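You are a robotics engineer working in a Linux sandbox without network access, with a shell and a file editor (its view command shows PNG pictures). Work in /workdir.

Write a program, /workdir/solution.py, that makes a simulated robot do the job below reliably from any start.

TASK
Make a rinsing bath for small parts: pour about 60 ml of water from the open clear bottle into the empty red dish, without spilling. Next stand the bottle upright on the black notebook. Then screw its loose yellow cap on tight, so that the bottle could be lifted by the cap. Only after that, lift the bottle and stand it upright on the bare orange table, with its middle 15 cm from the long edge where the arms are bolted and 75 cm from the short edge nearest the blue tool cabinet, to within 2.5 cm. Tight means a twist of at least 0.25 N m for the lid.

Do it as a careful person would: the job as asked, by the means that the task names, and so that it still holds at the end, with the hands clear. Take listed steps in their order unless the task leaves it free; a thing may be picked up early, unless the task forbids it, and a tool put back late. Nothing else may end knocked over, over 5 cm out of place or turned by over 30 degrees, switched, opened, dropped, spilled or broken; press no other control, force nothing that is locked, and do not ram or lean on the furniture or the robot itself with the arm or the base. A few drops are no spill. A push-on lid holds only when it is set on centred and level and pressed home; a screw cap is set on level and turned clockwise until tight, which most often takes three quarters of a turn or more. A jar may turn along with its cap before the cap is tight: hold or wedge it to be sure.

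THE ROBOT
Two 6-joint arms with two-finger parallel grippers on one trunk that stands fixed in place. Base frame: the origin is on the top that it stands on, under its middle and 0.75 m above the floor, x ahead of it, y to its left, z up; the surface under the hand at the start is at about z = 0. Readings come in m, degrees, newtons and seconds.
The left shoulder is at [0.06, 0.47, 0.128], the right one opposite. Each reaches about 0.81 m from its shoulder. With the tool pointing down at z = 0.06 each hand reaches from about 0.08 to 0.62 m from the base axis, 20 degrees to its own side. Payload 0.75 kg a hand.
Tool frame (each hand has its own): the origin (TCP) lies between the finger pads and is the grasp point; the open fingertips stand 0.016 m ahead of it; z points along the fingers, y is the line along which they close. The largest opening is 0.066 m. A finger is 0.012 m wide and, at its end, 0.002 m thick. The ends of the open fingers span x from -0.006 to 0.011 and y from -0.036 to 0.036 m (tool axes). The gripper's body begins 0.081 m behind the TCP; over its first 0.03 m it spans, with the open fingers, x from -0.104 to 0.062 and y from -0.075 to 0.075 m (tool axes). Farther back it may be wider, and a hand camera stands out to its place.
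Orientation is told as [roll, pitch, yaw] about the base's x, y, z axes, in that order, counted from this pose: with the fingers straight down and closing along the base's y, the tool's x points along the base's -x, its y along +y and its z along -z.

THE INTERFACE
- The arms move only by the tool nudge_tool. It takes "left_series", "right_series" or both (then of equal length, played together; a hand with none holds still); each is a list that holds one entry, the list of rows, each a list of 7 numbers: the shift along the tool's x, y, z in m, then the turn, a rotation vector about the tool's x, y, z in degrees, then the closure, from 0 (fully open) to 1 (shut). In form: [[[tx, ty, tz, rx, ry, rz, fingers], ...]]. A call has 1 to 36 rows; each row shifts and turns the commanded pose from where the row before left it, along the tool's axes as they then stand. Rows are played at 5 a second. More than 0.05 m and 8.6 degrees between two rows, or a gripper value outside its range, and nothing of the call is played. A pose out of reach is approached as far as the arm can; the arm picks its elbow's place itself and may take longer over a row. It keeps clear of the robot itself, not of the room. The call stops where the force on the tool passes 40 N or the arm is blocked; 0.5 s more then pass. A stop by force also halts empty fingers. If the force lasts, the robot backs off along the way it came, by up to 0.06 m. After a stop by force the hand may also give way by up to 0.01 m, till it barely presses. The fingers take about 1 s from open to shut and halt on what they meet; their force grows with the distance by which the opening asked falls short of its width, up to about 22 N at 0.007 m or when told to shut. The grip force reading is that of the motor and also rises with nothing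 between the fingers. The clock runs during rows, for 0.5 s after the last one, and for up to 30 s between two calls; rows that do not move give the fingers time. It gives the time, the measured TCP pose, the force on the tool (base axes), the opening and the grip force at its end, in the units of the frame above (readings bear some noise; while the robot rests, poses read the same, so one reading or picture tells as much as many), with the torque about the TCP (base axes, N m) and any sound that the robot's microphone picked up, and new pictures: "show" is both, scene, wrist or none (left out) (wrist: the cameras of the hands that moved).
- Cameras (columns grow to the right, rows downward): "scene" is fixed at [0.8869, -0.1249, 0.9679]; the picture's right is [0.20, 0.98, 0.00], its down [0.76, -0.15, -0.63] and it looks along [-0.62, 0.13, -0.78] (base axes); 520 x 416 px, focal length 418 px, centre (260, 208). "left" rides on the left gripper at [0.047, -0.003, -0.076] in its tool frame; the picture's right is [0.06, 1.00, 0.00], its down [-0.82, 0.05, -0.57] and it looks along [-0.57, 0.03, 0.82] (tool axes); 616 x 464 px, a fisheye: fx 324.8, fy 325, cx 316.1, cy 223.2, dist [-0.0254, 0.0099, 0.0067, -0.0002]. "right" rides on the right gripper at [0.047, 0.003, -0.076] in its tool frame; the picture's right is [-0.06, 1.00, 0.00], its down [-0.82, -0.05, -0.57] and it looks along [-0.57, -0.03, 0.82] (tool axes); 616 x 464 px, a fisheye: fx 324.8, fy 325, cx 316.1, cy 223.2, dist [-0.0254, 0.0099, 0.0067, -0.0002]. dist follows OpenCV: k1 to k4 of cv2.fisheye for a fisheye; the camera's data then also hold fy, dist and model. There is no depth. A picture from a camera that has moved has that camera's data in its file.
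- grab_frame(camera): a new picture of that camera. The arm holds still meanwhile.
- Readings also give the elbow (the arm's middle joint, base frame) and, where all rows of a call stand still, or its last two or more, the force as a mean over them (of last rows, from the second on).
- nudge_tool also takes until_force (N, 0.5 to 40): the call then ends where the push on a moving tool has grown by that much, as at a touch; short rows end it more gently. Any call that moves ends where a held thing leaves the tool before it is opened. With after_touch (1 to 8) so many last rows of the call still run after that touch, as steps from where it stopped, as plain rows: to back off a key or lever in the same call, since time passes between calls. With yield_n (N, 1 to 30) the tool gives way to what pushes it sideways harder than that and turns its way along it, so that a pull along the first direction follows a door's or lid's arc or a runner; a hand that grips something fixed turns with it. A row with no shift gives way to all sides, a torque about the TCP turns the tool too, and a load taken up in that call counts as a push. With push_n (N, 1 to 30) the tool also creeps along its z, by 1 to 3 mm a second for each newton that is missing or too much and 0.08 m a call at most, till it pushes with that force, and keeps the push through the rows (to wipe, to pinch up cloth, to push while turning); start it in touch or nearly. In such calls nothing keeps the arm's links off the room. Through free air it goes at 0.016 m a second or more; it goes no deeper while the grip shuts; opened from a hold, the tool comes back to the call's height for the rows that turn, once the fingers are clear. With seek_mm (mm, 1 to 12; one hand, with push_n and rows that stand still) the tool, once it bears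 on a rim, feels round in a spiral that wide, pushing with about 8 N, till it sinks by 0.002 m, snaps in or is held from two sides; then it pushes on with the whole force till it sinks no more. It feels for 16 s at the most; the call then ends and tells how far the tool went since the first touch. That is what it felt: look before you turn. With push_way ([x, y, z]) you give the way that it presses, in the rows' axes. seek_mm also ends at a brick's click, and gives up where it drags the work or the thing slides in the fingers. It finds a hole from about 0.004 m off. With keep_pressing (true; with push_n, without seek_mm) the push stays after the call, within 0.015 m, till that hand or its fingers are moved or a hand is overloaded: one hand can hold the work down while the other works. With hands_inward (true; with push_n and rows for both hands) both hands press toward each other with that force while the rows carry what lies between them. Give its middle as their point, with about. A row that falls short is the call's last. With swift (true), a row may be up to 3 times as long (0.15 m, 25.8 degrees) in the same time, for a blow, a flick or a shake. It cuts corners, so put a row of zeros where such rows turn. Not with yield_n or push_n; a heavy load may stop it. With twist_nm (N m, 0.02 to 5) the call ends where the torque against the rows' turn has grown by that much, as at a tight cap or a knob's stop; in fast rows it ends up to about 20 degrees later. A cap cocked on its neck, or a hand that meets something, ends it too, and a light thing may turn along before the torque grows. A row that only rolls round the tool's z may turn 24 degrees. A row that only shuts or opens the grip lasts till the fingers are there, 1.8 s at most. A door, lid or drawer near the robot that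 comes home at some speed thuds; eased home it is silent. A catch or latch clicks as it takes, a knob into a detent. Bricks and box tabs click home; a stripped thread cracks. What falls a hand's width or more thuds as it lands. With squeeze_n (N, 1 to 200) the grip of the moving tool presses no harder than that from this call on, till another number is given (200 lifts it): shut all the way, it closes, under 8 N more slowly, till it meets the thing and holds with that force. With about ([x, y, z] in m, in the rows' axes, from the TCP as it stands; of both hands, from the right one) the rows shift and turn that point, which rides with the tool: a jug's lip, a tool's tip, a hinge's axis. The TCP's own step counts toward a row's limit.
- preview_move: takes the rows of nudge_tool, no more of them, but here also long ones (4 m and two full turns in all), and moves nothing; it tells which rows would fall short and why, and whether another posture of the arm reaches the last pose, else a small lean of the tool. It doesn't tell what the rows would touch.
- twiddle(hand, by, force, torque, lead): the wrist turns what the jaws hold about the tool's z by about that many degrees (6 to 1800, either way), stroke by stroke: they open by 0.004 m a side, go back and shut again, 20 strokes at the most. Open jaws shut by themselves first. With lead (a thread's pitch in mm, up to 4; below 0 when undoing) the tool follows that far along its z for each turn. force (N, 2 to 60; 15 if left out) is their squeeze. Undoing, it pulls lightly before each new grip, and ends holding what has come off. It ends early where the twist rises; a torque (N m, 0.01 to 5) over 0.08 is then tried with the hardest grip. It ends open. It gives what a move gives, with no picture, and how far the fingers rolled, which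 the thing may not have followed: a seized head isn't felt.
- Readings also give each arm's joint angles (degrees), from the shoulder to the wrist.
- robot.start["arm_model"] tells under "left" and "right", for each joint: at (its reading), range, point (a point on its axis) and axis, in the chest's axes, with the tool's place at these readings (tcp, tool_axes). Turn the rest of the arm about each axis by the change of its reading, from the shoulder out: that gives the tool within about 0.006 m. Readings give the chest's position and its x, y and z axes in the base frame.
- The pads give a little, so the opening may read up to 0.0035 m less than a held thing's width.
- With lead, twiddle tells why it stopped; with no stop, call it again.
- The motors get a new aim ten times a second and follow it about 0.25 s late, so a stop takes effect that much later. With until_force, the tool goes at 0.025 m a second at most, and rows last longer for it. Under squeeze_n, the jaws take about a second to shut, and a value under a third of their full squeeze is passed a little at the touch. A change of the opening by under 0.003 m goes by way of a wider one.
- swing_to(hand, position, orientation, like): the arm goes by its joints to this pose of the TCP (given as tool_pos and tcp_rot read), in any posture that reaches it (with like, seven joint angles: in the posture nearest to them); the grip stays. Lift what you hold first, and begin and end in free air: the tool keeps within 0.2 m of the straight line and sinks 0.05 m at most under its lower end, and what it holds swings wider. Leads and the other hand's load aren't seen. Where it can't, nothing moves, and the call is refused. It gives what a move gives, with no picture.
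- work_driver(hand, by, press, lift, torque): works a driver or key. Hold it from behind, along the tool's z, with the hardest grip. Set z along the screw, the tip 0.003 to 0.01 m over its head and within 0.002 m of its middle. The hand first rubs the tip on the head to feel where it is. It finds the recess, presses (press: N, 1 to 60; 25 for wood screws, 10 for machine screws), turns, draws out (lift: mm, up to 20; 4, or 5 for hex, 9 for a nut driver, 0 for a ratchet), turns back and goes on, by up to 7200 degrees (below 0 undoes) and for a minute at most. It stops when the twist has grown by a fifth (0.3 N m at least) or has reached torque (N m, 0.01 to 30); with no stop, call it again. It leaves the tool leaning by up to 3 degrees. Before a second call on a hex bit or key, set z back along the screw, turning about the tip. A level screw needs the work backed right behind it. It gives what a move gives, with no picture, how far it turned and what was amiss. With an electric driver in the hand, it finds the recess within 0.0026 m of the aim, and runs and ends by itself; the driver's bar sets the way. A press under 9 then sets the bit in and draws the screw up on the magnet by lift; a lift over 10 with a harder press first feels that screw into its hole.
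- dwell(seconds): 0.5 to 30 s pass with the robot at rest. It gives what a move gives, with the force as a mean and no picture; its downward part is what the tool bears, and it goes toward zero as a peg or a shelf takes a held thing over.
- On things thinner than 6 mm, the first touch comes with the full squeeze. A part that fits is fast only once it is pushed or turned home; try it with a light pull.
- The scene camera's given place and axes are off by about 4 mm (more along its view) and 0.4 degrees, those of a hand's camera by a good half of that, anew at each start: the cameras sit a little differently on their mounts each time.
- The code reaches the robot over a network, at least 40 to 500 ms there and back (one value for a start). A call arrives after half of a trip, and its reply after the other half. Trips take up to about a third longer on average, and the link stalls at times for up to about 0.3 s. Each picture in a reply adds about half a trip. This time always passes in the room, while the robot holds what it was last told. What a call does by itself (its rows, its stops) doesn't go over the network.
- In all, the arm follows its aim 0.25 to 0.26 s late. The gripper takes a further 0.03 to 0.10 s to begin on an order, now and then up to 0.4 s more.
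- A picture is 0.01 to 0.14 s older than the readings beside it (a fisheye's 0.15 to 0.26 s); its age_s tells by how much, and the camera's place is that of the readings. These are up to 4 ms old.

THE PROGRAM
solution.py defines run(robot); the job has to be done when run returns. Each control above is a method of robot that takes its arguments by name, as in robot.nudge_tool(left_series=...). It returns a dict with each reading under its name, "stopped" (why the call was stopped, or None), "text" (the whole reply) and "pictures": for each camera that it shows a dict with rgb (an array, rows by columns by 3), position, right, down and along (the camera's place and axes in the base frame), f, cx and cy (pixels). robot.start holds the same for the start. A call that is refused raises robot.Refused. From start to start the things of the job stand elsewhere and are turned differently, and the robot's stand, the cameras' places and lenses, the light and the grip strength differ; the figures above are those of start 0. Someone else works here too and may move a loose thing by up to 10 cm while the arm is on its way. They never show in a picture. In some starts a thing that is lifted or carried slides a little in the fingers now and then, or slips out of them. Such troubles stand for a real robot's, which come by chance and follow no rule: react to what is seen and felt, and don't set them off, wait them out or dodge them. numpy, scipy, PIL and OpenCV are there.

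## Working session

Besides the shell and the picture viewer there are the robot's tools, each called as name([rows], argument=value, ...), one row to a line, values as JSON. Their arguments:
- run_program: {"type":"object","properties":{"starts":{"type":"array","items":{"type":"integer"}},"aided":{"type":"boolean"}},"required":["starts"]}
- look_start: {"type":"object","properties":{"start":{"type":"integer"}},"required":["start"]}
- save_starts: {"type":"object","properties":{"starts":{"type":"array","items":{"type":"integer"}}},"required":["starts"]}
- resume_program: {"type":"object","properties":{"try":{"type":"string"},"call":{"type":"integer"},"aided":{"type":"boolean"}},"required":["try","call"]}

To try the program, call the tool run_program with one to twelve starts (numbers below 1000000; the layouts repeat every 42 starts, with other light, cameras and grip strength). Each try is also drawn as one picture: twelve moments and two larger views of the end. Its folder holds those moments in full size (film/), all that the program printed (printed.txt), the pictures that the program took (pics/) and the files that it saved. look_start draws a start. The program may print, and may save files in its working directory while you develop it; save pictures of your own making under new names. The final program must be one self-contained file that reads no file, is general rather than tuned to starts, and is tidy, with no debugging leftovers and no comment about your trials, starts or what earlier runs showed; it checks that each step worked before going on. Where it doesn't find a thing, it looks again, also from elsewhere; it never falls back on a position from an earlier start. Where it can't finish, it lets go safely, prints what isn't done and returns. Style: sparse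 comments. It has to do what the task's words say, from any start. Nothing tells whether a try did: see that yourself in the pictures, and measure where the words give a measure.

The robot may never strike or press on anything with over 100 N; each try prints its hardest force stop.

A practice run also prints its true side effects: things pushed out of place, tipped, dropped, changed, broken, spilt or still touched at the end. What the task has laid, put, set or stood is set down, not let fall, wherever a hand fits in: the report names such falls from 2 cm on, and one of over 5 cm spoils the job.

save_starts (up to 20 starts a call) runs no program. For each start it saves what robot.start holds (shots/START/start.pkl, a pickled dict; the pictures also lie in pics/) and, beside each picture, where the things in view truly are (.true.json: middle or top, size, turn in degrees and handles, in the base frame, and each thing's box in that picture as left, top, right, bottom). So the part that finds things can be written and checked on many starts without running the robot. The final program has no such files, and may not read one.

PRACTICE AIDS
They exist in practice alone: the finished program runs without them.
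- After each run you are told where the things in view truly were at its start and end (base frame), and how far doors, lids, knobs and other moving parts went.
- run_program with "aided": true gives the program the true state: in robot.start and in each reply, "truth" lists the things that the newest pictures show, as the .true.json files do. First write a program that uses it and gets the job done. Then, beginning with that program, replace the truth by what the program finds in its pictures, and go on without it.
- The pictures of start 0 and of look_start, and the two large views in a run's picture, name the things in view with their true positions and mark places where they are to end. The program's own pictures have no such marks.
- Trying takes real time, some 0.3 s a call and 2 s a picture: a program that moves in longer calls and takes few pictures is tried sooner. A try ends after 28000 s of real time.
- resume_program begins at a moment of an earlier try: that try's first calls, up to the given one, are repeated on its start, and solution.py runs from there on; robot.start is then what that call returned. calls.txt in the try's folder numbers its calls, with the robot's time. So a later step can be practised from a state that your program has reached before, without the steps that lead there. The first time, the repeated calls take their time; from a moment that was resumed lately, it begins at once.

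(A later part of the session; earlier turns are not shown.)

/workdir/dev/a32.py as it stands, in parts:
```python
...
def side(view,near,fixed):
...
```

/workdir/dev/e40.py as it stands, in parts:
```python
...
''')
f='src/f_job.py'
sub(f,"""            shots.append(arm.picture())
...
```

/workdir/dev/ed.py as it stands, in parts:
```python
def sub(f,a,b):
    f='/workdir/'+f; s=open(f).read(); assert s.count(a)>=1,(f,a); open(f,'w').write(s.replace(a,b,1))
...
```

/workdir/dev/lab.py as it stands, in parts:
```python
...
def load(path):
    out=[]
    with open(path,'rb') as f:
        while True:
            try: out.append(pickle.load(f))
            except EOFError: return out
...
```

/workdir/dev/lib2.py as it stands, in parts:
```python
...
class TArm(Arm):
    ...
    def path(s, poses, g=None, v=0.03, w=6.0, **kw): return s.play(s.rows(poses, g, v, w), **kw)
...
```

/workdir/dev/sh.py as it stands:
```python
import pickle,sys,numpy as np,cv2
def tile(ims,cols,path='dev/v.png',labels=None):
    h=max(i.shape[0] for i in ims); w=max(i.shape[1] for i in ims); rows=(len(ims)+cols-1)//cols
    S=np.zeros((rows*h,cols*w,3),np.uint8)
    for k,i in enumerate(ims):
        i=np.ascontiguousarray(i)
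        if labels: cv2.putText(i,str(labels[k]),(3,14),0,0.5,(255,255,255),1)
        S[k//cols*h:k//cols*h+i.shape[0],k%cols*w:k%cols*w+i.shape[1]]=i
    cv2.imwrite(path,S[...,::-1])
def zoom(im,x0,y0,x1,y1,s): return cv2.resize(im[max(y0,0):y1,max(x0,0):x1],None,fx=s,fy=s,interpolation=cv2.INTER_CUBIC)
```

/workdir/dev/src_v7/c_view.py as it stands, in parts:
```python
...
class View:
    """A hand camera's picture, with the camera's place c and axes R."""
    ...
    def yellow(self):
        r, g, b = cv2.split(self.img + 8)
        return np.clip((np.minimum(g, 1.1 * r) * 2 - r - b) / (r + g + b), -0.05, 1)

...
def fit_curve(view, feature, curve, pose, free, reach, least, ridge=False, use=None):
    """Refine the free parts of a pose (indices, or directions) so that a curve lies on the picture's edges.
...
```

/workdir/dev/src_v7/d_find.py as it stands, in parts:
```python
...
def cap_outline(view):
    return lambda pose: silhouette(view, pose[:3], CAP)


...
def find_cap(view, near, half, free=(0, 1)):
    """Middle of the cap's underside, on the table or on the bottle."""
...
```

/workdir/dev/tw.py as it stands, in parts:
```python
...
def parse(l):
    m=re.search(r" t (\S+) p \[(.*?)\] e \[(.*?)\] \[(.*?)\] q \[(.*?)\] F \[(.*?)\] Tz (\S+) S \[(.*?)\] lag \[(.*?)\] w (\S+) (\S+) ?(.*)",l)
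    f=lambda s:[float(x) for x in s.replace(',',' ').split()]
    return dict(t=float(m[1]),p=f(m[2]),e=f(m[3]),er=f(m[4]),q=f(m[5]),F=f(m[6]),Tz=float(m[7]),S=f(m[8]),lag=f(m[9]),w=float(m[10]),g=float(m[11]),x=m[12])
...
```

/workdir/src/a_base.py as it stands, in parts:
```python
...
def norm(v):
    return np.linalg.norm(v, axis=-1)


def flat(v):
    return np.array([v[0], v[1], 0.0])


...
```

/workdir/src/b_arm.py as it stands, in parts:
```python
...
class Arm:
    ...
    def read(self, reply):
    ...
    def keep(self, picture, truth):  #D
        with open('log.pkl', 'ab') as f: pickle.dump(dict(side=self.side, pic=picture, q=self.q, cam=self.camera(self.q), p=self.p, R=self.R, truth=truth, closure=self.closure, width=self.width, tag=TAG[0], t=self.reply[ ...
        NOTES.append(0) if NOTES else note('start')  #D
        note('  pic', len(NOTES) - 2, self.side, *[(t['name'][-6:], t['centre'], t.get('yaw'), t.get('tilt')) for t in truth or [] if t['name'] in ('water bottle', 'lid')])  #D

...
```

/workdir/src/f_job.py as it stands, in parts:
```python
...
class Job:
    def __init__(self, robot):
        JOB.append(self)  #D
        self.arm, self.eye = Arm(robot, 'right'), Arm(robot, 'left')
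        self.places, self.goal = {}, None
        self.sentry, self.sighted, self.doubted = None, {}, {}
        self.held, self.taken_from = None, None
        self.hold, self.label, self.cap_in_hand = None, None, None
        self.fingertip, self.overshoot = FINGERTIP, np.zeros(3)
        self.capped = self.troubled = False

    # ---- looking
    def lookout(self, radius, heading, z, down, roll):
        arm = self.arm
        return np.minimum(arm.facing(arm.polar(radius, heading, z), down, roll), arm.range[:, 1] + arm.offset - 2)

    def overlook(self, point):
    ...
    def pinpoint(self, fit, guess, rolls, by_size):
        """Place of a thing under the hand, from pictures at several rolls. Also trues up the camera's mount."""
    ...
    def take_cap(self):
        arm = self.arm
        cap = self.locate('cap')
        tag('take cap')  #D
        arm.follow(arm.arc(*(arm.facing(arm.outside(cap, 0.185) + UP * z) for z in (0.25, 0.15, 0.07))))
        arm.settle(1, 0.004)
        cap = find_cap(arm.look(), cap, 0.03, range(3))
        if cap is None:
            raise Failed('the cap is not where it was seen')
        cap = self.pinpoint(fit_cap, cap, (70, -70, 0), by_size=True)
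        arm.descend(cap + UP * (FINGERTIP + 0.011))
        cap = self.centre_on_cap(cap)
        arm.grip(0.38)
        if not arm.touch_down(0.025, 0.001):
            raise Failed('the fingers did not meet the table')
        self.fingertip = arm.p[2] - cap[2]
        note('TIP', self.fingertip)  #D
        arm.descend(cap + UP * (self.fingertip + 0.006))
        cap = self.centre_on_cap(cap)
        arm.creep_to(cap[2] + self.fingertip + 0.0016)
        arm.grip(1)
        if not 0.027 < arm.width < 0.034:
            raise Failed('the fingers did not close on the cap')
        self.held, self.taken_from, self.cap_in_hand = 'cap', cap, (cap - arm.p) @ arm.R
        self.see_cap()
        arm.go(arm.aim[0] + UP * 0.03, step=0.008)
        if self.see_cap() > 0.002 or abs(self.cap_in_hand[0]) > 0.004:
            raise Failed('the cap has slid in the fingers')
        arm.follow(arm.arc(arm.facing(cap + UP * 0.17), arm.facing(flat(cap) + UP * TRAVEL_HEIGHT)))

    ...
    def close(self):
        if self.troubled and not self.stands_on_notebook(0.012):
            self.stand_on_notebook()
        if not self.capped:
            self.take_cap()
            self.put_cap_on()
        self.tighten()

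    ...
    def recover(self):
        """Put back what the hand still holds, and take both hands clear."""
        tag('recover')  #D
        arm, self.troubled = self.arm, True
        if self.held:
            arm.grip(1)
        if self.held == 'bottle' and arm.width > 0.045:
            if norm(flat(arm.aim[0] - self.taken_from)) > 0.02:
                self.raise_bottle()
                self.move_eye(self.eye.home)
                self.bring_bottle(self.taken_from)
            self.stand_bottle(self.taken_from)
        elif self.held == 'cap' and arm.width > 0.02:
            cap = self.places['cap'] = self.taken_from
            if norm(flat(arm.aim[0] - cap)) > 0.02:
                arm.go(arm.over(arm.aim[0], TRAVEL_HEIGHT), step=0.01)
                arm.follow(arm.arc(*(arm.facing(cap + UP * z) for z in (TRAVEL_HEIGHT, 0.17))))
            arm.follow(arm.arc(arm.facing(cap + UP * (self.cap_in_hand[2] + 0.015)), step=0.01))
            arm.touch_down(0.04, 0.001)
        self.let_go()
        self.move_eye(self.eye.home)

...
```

View /workdir/dev/v.png

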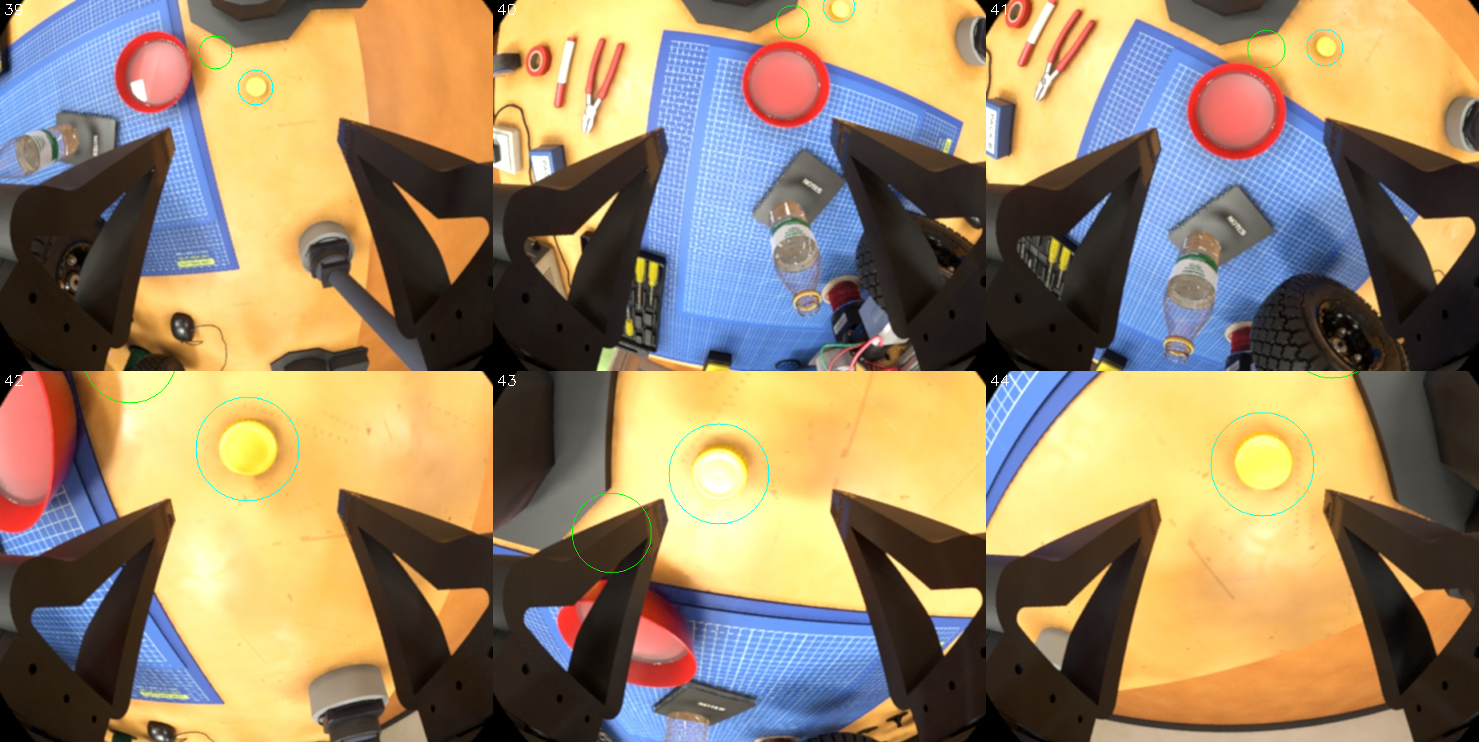

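```bash
cd /workdir; cat > dev/expo.py <<'E'
from lab import *
import re,os
seen={}
for d in sorted(glob.glob('runs/0[34]*_*')):
    if not os.path.exists(d+'/log.pkl') or not os.path.exists(d+'/notes.txt'): continue
    n=int(d.split('start')[1]); seen.setdefault(n,[]).append(d)
rows=[];keep={}
for n,ds in seen.items():
    for d in ds[::-1]:
        L=load(d+'/log.pkl')
        E=[e for e in L if e['tag'] in('take cap','locate cap') and e.get('truth') and 'width' in e and 'cam' in e and any(t['name']=='lid' and t['centre'][2]<0.01 for t in e['truth'])]
        if len(E)<5: continue
        e=[x for x in E if x['tag']=='take cap'][0]; im=e['pic']['rgb'][20:130,200:420].reshape(-1,3)
        t=open(d+'/notes.txt').read()
        s=t.split('== locate cap')[1] if '== locate cap' in t else ''
        s=s.split('== seat cap')[0].split('== recover')[0]
        rows.append((np.median(im,0).astype(int),d[5:],re.findall(r'cap search .*\] (\S+)',s)[:5],re.findall(r'    cap \[.*\] \S+ (\S+)',s)[:9])); keep[n]=E[:10]; break
rows.sort(key=lambda r:-r[0][1])
for r in rows[:22]+rows[-5:]: print(r[0],r[1],' '.join(r[2]),'|',' '.join(r[3]))
print(len(rows)); pickle.dump(keep,open('dev/caps.pkl','wb'))
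E
python dev/expo.py
```

```text
[255 231 118] 049_start237 0.03 0.02 0.03 0.02 0.07 | 0.36 1.0 0.88 0.64 1.0 0.92
[255 204 107] 046_start232 0.06 0.06 | 1.0 0.99 0.99 0.96 0.99 0.9 0.97 0.95 0.94
[255 203 113] 030_start6 0.08 0.09 | 1.0 1.0 1.0 1.0 1.0 0.97 0.96 0.96 0.89
[254 203 110] 043_start4 0.07 0.07 | 1.0 0.99 1.0 1.0 1.0 0.96 0.97 0.98 0.96
[255 201 110] 041_start23 0.08 0.1 | 1.0 0.99 1.0 1.0 0.99 0.94 0.94 0.95 0.87
[254 199 118] 049_start242 0.07 0.07 | 1.0 0.96 1.0 1.0 1.0 0.94 0.91 0.92 0.96
[252 198 111] 039_start34 0.08 0.1 | 1.0 1.0 1.0 1.0 0.99 0.94 0.95 1.0 1.0
[254 196 103] 042_start110 0.05 0.07 | 1.0 0.99 1.0 1.0 0.96 0.94 0.92 0.92 0.91
[255 195 105] 046_start233 0.07 0.07 | 1.0 1.0 1.0 1.0 0.99 0.96 0.9 0.91 0.94
[254 193 103] 038_start18 0.09 0.1 | 1.0 0.99 1.0 1.0 0.99 0.92 0.9 0.97 0.97
[250 190 106] 041_start41 0.09 0.1 | 1.0 1.0 1.0 1.0 0.99 0.93 0.88 0.83 0.94
[253 190  96] 049_start236 0.07 0.07 | 1.0 0.96 1.0 1.0 0.96 0.93 0.9 1.0 1.0
[249 189  99] 042_start119 0.07 0.07 | 1.0 1.0 1.0 1.0 0.97 0.99 0.97 0.94 0.92
[248 189  96] 049_start240 0.07 0.07 | 1.0 0.89 0.99 1.0 0.89 0.92 0.94 0.93 0.93
[245 188 100] 033_start11 0.09 0.1 | 1.0 0.99 1.0 1.0 1.0 0.99 1.0 0.98 0.91
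[250 188  99] 039_start30 0.09 0.1 | 1.0 0.81 1.0 1.0 1.0 0.93 0.92 1.0 0.9
[252 188  93] 045_start221 0.07 0.07 | 1.0 1.0 1.0 1.0 0.99 0.96 1.0 0.94 0.94
[236 187 107] 039_start22 0.09 0.09 | 1.0 0.54
[243 187 104] 046_start230 0.05 0.07 | 1.0 0.99 1.0 1.0 1.0 0.9 0.92 0.88 0.92
[250 185  96] 045_start214 0.07 0.07 | 1.0 0.97 0.99 1.0 0.96 0.97 0.92 0.94 0.94
[241 184  93] 042_start101 0.05 0.07 | 1.0 0.99 1.0 1.0 0.94 0.97 0.97 0.94 1.0
[248 184  99] 049_start104 0.07 0.07 | 1.0 0.99 1.0 1.0 0.99 0.92 0.95 0.92 0.92
[215 155  72] 041_start10 0.1 0.1 | 1.0 0.97 1.0 1.0 0.97 0.94 0.95 0.92 0.94
[224 153  71] 043_start7 0.07 0.07 | 1.0 1.0 1.0 1.0 0.92 0.97 0.97 0.97 0.94
[213 152  75] 040_start36 0.1 0.1 | 1.0 1.0 0.99 1.0 0.99 0.94 0.95 0.94 0.94
[192 147  81] 042_start134 0.07 0.07 | 0.96 0.99 1.0 1.0 0.96 0.89 0.96 0.97 0.93
[194 146  77] 039_start25 0.09 0.1 | 1.0 0.99 1.0 1.0 1.0 0.94 0.9 0.91 0.91
83
```

```bash
cd /workdir; cat > dev/expo2.py <<'E'
from lab import *
K=pickle.load(open('dev/caps.pkl','rb'))
def view(e,g):
    p=dict(e['pic']); p['rgb']=np.clip(e['pic']['rgb']*g,0,255).astype(np.uint8); return View(p,*e['cam'],e['width'])
def fitf(v,c,feat,least,reach=8):
    pose,seen,fits=fit_curve(v,feat,cap_outline(v),np.r_[c,0,0,0],range(3),reach,least); return pose[:3],fits
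for g in (1.0,1.15,1.3):
    out={'y':[],'g':[],'best':[]}
    for n,E in K.items():
        T=[e for e in E if e['tag']=='take cap']
        if len(T)<4 or (n==237 and g>1): continue
        t=[t for t in T[0]['truth'] if t['name']=='lid'][0]['centre']
        for e in T[:5]:
            v=view(e,1.0); ref=find_cap(v,flat(t),0.03,range(3))
            if ref is None: continue
            if n==237: ref=np.array([0.0793,-0.3023,-0.001])
            v=view(e,g); c=ref+[0.001,-0.001,0.001]
            a=fitf(v,c,v.yellow(),0.006); b=fitf(v,c,np.log(v.img[...,1]+10),0.006); m=a if a[1]>=min(0.8,b[1]) else b
            for k,r in (('y',a),('g',b),('best',m)): out[k].append((norm(flat(r[0]-ref))*1000,(r[0]-ref)[2]*1000,r[1]))
            if n==237: print(237,a,b)
    for k,r in out.items():
        r=np.array(r); print(g,k,len(r),'xy p50/95/max',np.percentile(r[:,0],[50,95,100]).round(1),'z',np.percentile(r[:,1],[0,5,50,95,100]).round(1),'fits',np.percentile(r[:,2],[0,5,50]).round(2),'bad',((r[:,2]<=0.6)|(np.abs(r[:,1])>5)).sum())
E
python dev/expo2.py
```

```text
237 (array([ 0.0793, -0.3019, -0.0023]), np.float64(0.875)) (array([ 0.0795, -0.3005, -0.0064]), np.float64(0.8472222222222222))
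237 (array([ 0.0794, -0.3022, -0.0018]), np.float64(0.9166666666666666)) (array([ 0.0798, -0.3003, -0.0071]), np.float64(0.875))
237 (array([ 0.0796, -0.3021, -0.002 ]), np.float64(0.9166666666666666)) (array([ 0.0799, -0.3005, -0.0062]), np.float64(0.8194444444444444))
1.0 y 407 xy p50/95/max [0.  0.  4.2] z [-1.3 -0.   0.   0.   7.7] fits [0.88 0.92 0.99] bad 1
1.0 g 407 xy p50/95/max [ 5.6  8.1 10.4] z [-20.6 -16.3 -12.6  -2.7  -1.9] fits [0.53 0.61 0.72] bad 355
1.0 best 407 xy p50/95/max [0.  0.  4.2] z [-1.3 -0.   0.   0.   7.7] fits [0.88 0.92 0.99] bad 1
1.15 y 404 xy p50/95/max [0.1 0.3 6.7] z [-12.9  -1.5  -0.4   0.    0.9] fits [0.49 0.89 0.99] bad 9
1.15 g 404 xy p50/95/max [ 5.5  8.  10.3] z [-20.3 -15.9 -12.1  -2.7  -1.9] fits [0.46 0.6  0.72] bad 350
1.15 best 404 xy p50/95/max [0.1 0.3 6.5] z [-13.4  -1.5  -0.4   0.    0.9] fits [0.62 0.89 0.99] bad 9
1.3 y 404 xy p50/95/max [0.3 5.2 7.8] z [-15.   -9.4  -0.9   0.4   2.1] fits [0.5  0.61 0.94] bad 81
1.3 g 404 xy p50/95/max [4.9 7.6 9.3] z [-17.8 -14.7 -10.3  -2.4   5. ] fits [0.42 0.53 0.72] bad 343
1.3 best 404 xy p50/95/max [0.3 5.6 7.6] z [-13.5 -10.5  -0.9   0.4   2.1] fits [0.53 0.65 0.94] bad 88
```

```bash
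cd /workdir; cat > dev/e41.py <<'E'
import sys; sys.path.insert(0,'/workdir/dev')
from ed import *
f='src/f_job.py'
sub(f,"        self.capped = self.troubled = False\n","        self.capped, self.mishaps = False, 0\n")
sub(f,"        cap = self.pinpoint(fit_cap, cap, (70, -70, 0), by_size=True)\n",
"""        # Other rolls after a mishap, since glare may hide the cap's outline from one side.
        cap = self.pinpoint(fit_cap, cap, ((70, -70, 0), (35, -70, 0), (70, -35, 0))[self.mishaps % 3], by_size=True)
""")
sub(f,"if self.troubled and not","if self.mishaps and not")
sub(f,"        arm, self.troubled = self.arm, True\n","        arm = self.arm\n        self.mishaps += 1\n")
E
python dev/e41.py; python dev/build.py final; grep -nE "#D|#R|note\(|tag\(|pickle|truth|open\(|troubled" solution.py; python -m pyflakes solution.py 2>&1 | head; awk 'length>130' solution.py | wc -l; cp solution.py dev/final_v2.py; grep -n "#" solution.py | grep -v "# ----"
```

```text
1330 lines
python3.13: No module named pyflakes
0
85:STIFFNESS = np.array([100, 200, 400, 30, 60, 10.4])  # N m per radian
306:            # Friction makes the shoulder read too much and the elbow too little.
543:    # Off the table, the ceiling hides the inner edge between the cap's top and its paler wall.
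580:        # The ring right under the cap is as yellow, so the lower edge does not count.
611:    # Where the label's green meets the table's orange, a band looks yellow too, but dull.
652:            # On a plain part of the label, depth and pitch look alike; the smaller depth is then the likelier.
707:# Each thing's finder, with the middle and half width of the part of the table that is searched for it.
758:# Places of the hand for looking: distance and bearing from the shoulder, height, pitch and roll.
762:SENTRY = np.array([0.2, -0.07, 0.3])  # where the left hand looks on from, above the bottle's height
763:LANE = 0.175  # lower down it comes in along this x, between the pole and the rover
765:GRIP_HEIGHT, GRIP_PITCH = 0.086, 20.0  # just above the centre of mass, so that a slip rights the bottle and does not tip it
885:        # A thing that was in doubt once and has been found in the same place since needs no second look.
888:        # Only coming by the same way does the hand end in the same place.
1053:            # The same dip again would give half as much as the last, and each degree more some 14 ml.
1099:        # Other rolls after a mishap, since glare may hide the cap's outline from one side.
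```

```bash
cd /workdir; sed -i "s/# Off the table, the ceiling hides the inner edge/# Above the bottle, clipping the colour hides the inner edge/" src/d_find.py; python dev/build.py final; cp solution.py dev/final_v2.py; python - <<'E'
import ast,re,collections
s=open('/workdir/solution.py').read(); t=ast.parse(s)
words=collections.Counter(re.findall(r'[A-Za-z_]\w*',s))
names=set()
for n in ast.walk(t):
    if isinstance(n,(ast.FunctionDef,ast.ClassDef)): names.add(n.name)
    if isinstance(n,ast.Name) and isinstance(n.ctx,ast.Store): names.add(n.id)
    if isinstance(n,ast.Attribute) and isinstance(n.ctx,ast.Store): names.add(n.attr)
    if isinstance(n,ast.alias): names.add((n.asname or n.name).split('.')[0])
print('used once:',[n for n in names if words[n]<2])
import builtins
loaded={n.id for n in ast.walk(t) if isinstance(n,ast.Name) and isinstance(n.ctx,ast.Load)}
args={a.arg for n in ast.walk(t) if isinstance(n,ast.arguments) for a in n.args+([n.vararg] if n.vararg else [])}
print('undefined:',loaded-names-args-set(dir(builtins)))
for f in ast.walk(t):
    if isinstance(f,ast.FunctionDef):
        st={n.id for n in ast.walk(f) if isinstance(n,ast.Name) and isinstance(n.ctx,ast.Store)}|{a.arg for a in f.args.args}
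        ld={n.id for n in ast.walk(f) if isinstance(n,ast.Name) and isinstance(n.ctx,ast.Load)}
        if st-ld-{'_','self'}: print(f.name,st-ld-{'_','self'})
E
tail -25 solution.py; sed -n '/def picture/,/^# ---/p' solution.py; sed -n '/def survey/,/def table_edge/p' solution.py
```

```text
1330 lines
used once: ['run']
undefined: {'trouble'}


def run(robot):
    job = Job(robot)
    steps = [('look over the table', job.survey),
             ('pour the water into the dish', job.pour),
             ('stand the bottle on the notebook', job.stand_on_notebook),
             ('screw the cap on tight', job.close),
             ('stand the bottle at its place on the table', job.carry)]
    troubles = []
    while steps and len(troubles) < 8:
        try:
            if troubles:
                job.recover()
            steps[0][1]()
            steps, troubles = steps[1:], []
        except (Failed, robot.Refused) as trouble:
            troubles.append(trouble)
    if not steps:
        job.arm.play(job.arm.arc(job.arm.home))
        return
    for release in (job.recover, job.set_down):
        with suppress(Failed, robot.Refused):
            release()
    print(f"Not done: {'; '.join(what for what, _ in steps)} ({troubles[-1]}).")
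    def picture(self):
        return self.robot.grab_frame(camera=self.side)['pictures'][self.side]

    def learn_mount(self, picture):
        """Average the camera's given place on the tool over pictures at rest, since each reading is a little off."""
        (p, R), (c, axes) = self.forward(self.q), camera_pose(picture)
        self.mounts.append(np.r_[R.T @ (c - p), turn_of(R.T @ axes)])
        mean = np.mean(self.mounts, 0)
        self.read_mount = self.mount = mean[:3], turn(mean[3:])

    def joints_at(self, picture, near):
        c, axes = camera_pose(picture)
        R = axes @ self.read_mount[1].T
        return self.inverse(c - R @ self.read_mount[0], R, near)

    def camera(self, q):
        p, R = self.pose(q + self.offset)
        return p + R @ self.mount[0], R @ self.mount[1]

    def look(self):
        picture = self.picture()
        self.q = self.joints_at(picture, self.q)
        self.p, self.R = self.pose(self.q + self.offset)
        return View(picture, *self.camera(self.q), self.width)


# ---------------------------------------------------------------- pictures
    def survey(self):
        arm, shots = self.arm, []
        for place in CORNER_LOOKOUTS[:1] + LOOKOUTS:
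            arm.follow(arm.arc(self.lookout(*place)))
            arm.wait(1.5)
            shots.append((arm.picture(), arm.q))
            arm.learn_mount(shots[-1][0])
        shots = [(picture, arm.joints_at(picture, q)) for picture, q in shots]
        self.places = calibrate(arm, shots[1:])
        long = self.table_edge(shots[-2], LOOKOUTS[:3:-1], arm.shoulder + [-0.17, 0.25, 0], 180)
        short = self.table_edge(shots[0], CORNER_LOOKOUTS[::-1], arm.shoulder + [0, -0.5, 0], -90)
        self.goal = np.linalg.solve([long[1], short[1], UP],
                                    [long[0] @ long[1] - FROM_LONG_EDGE, short[0] @ short[1] - FROM_SHORT_EDGE, 0])

    def table_edge(self, shot, lookouts, near, facing):
```

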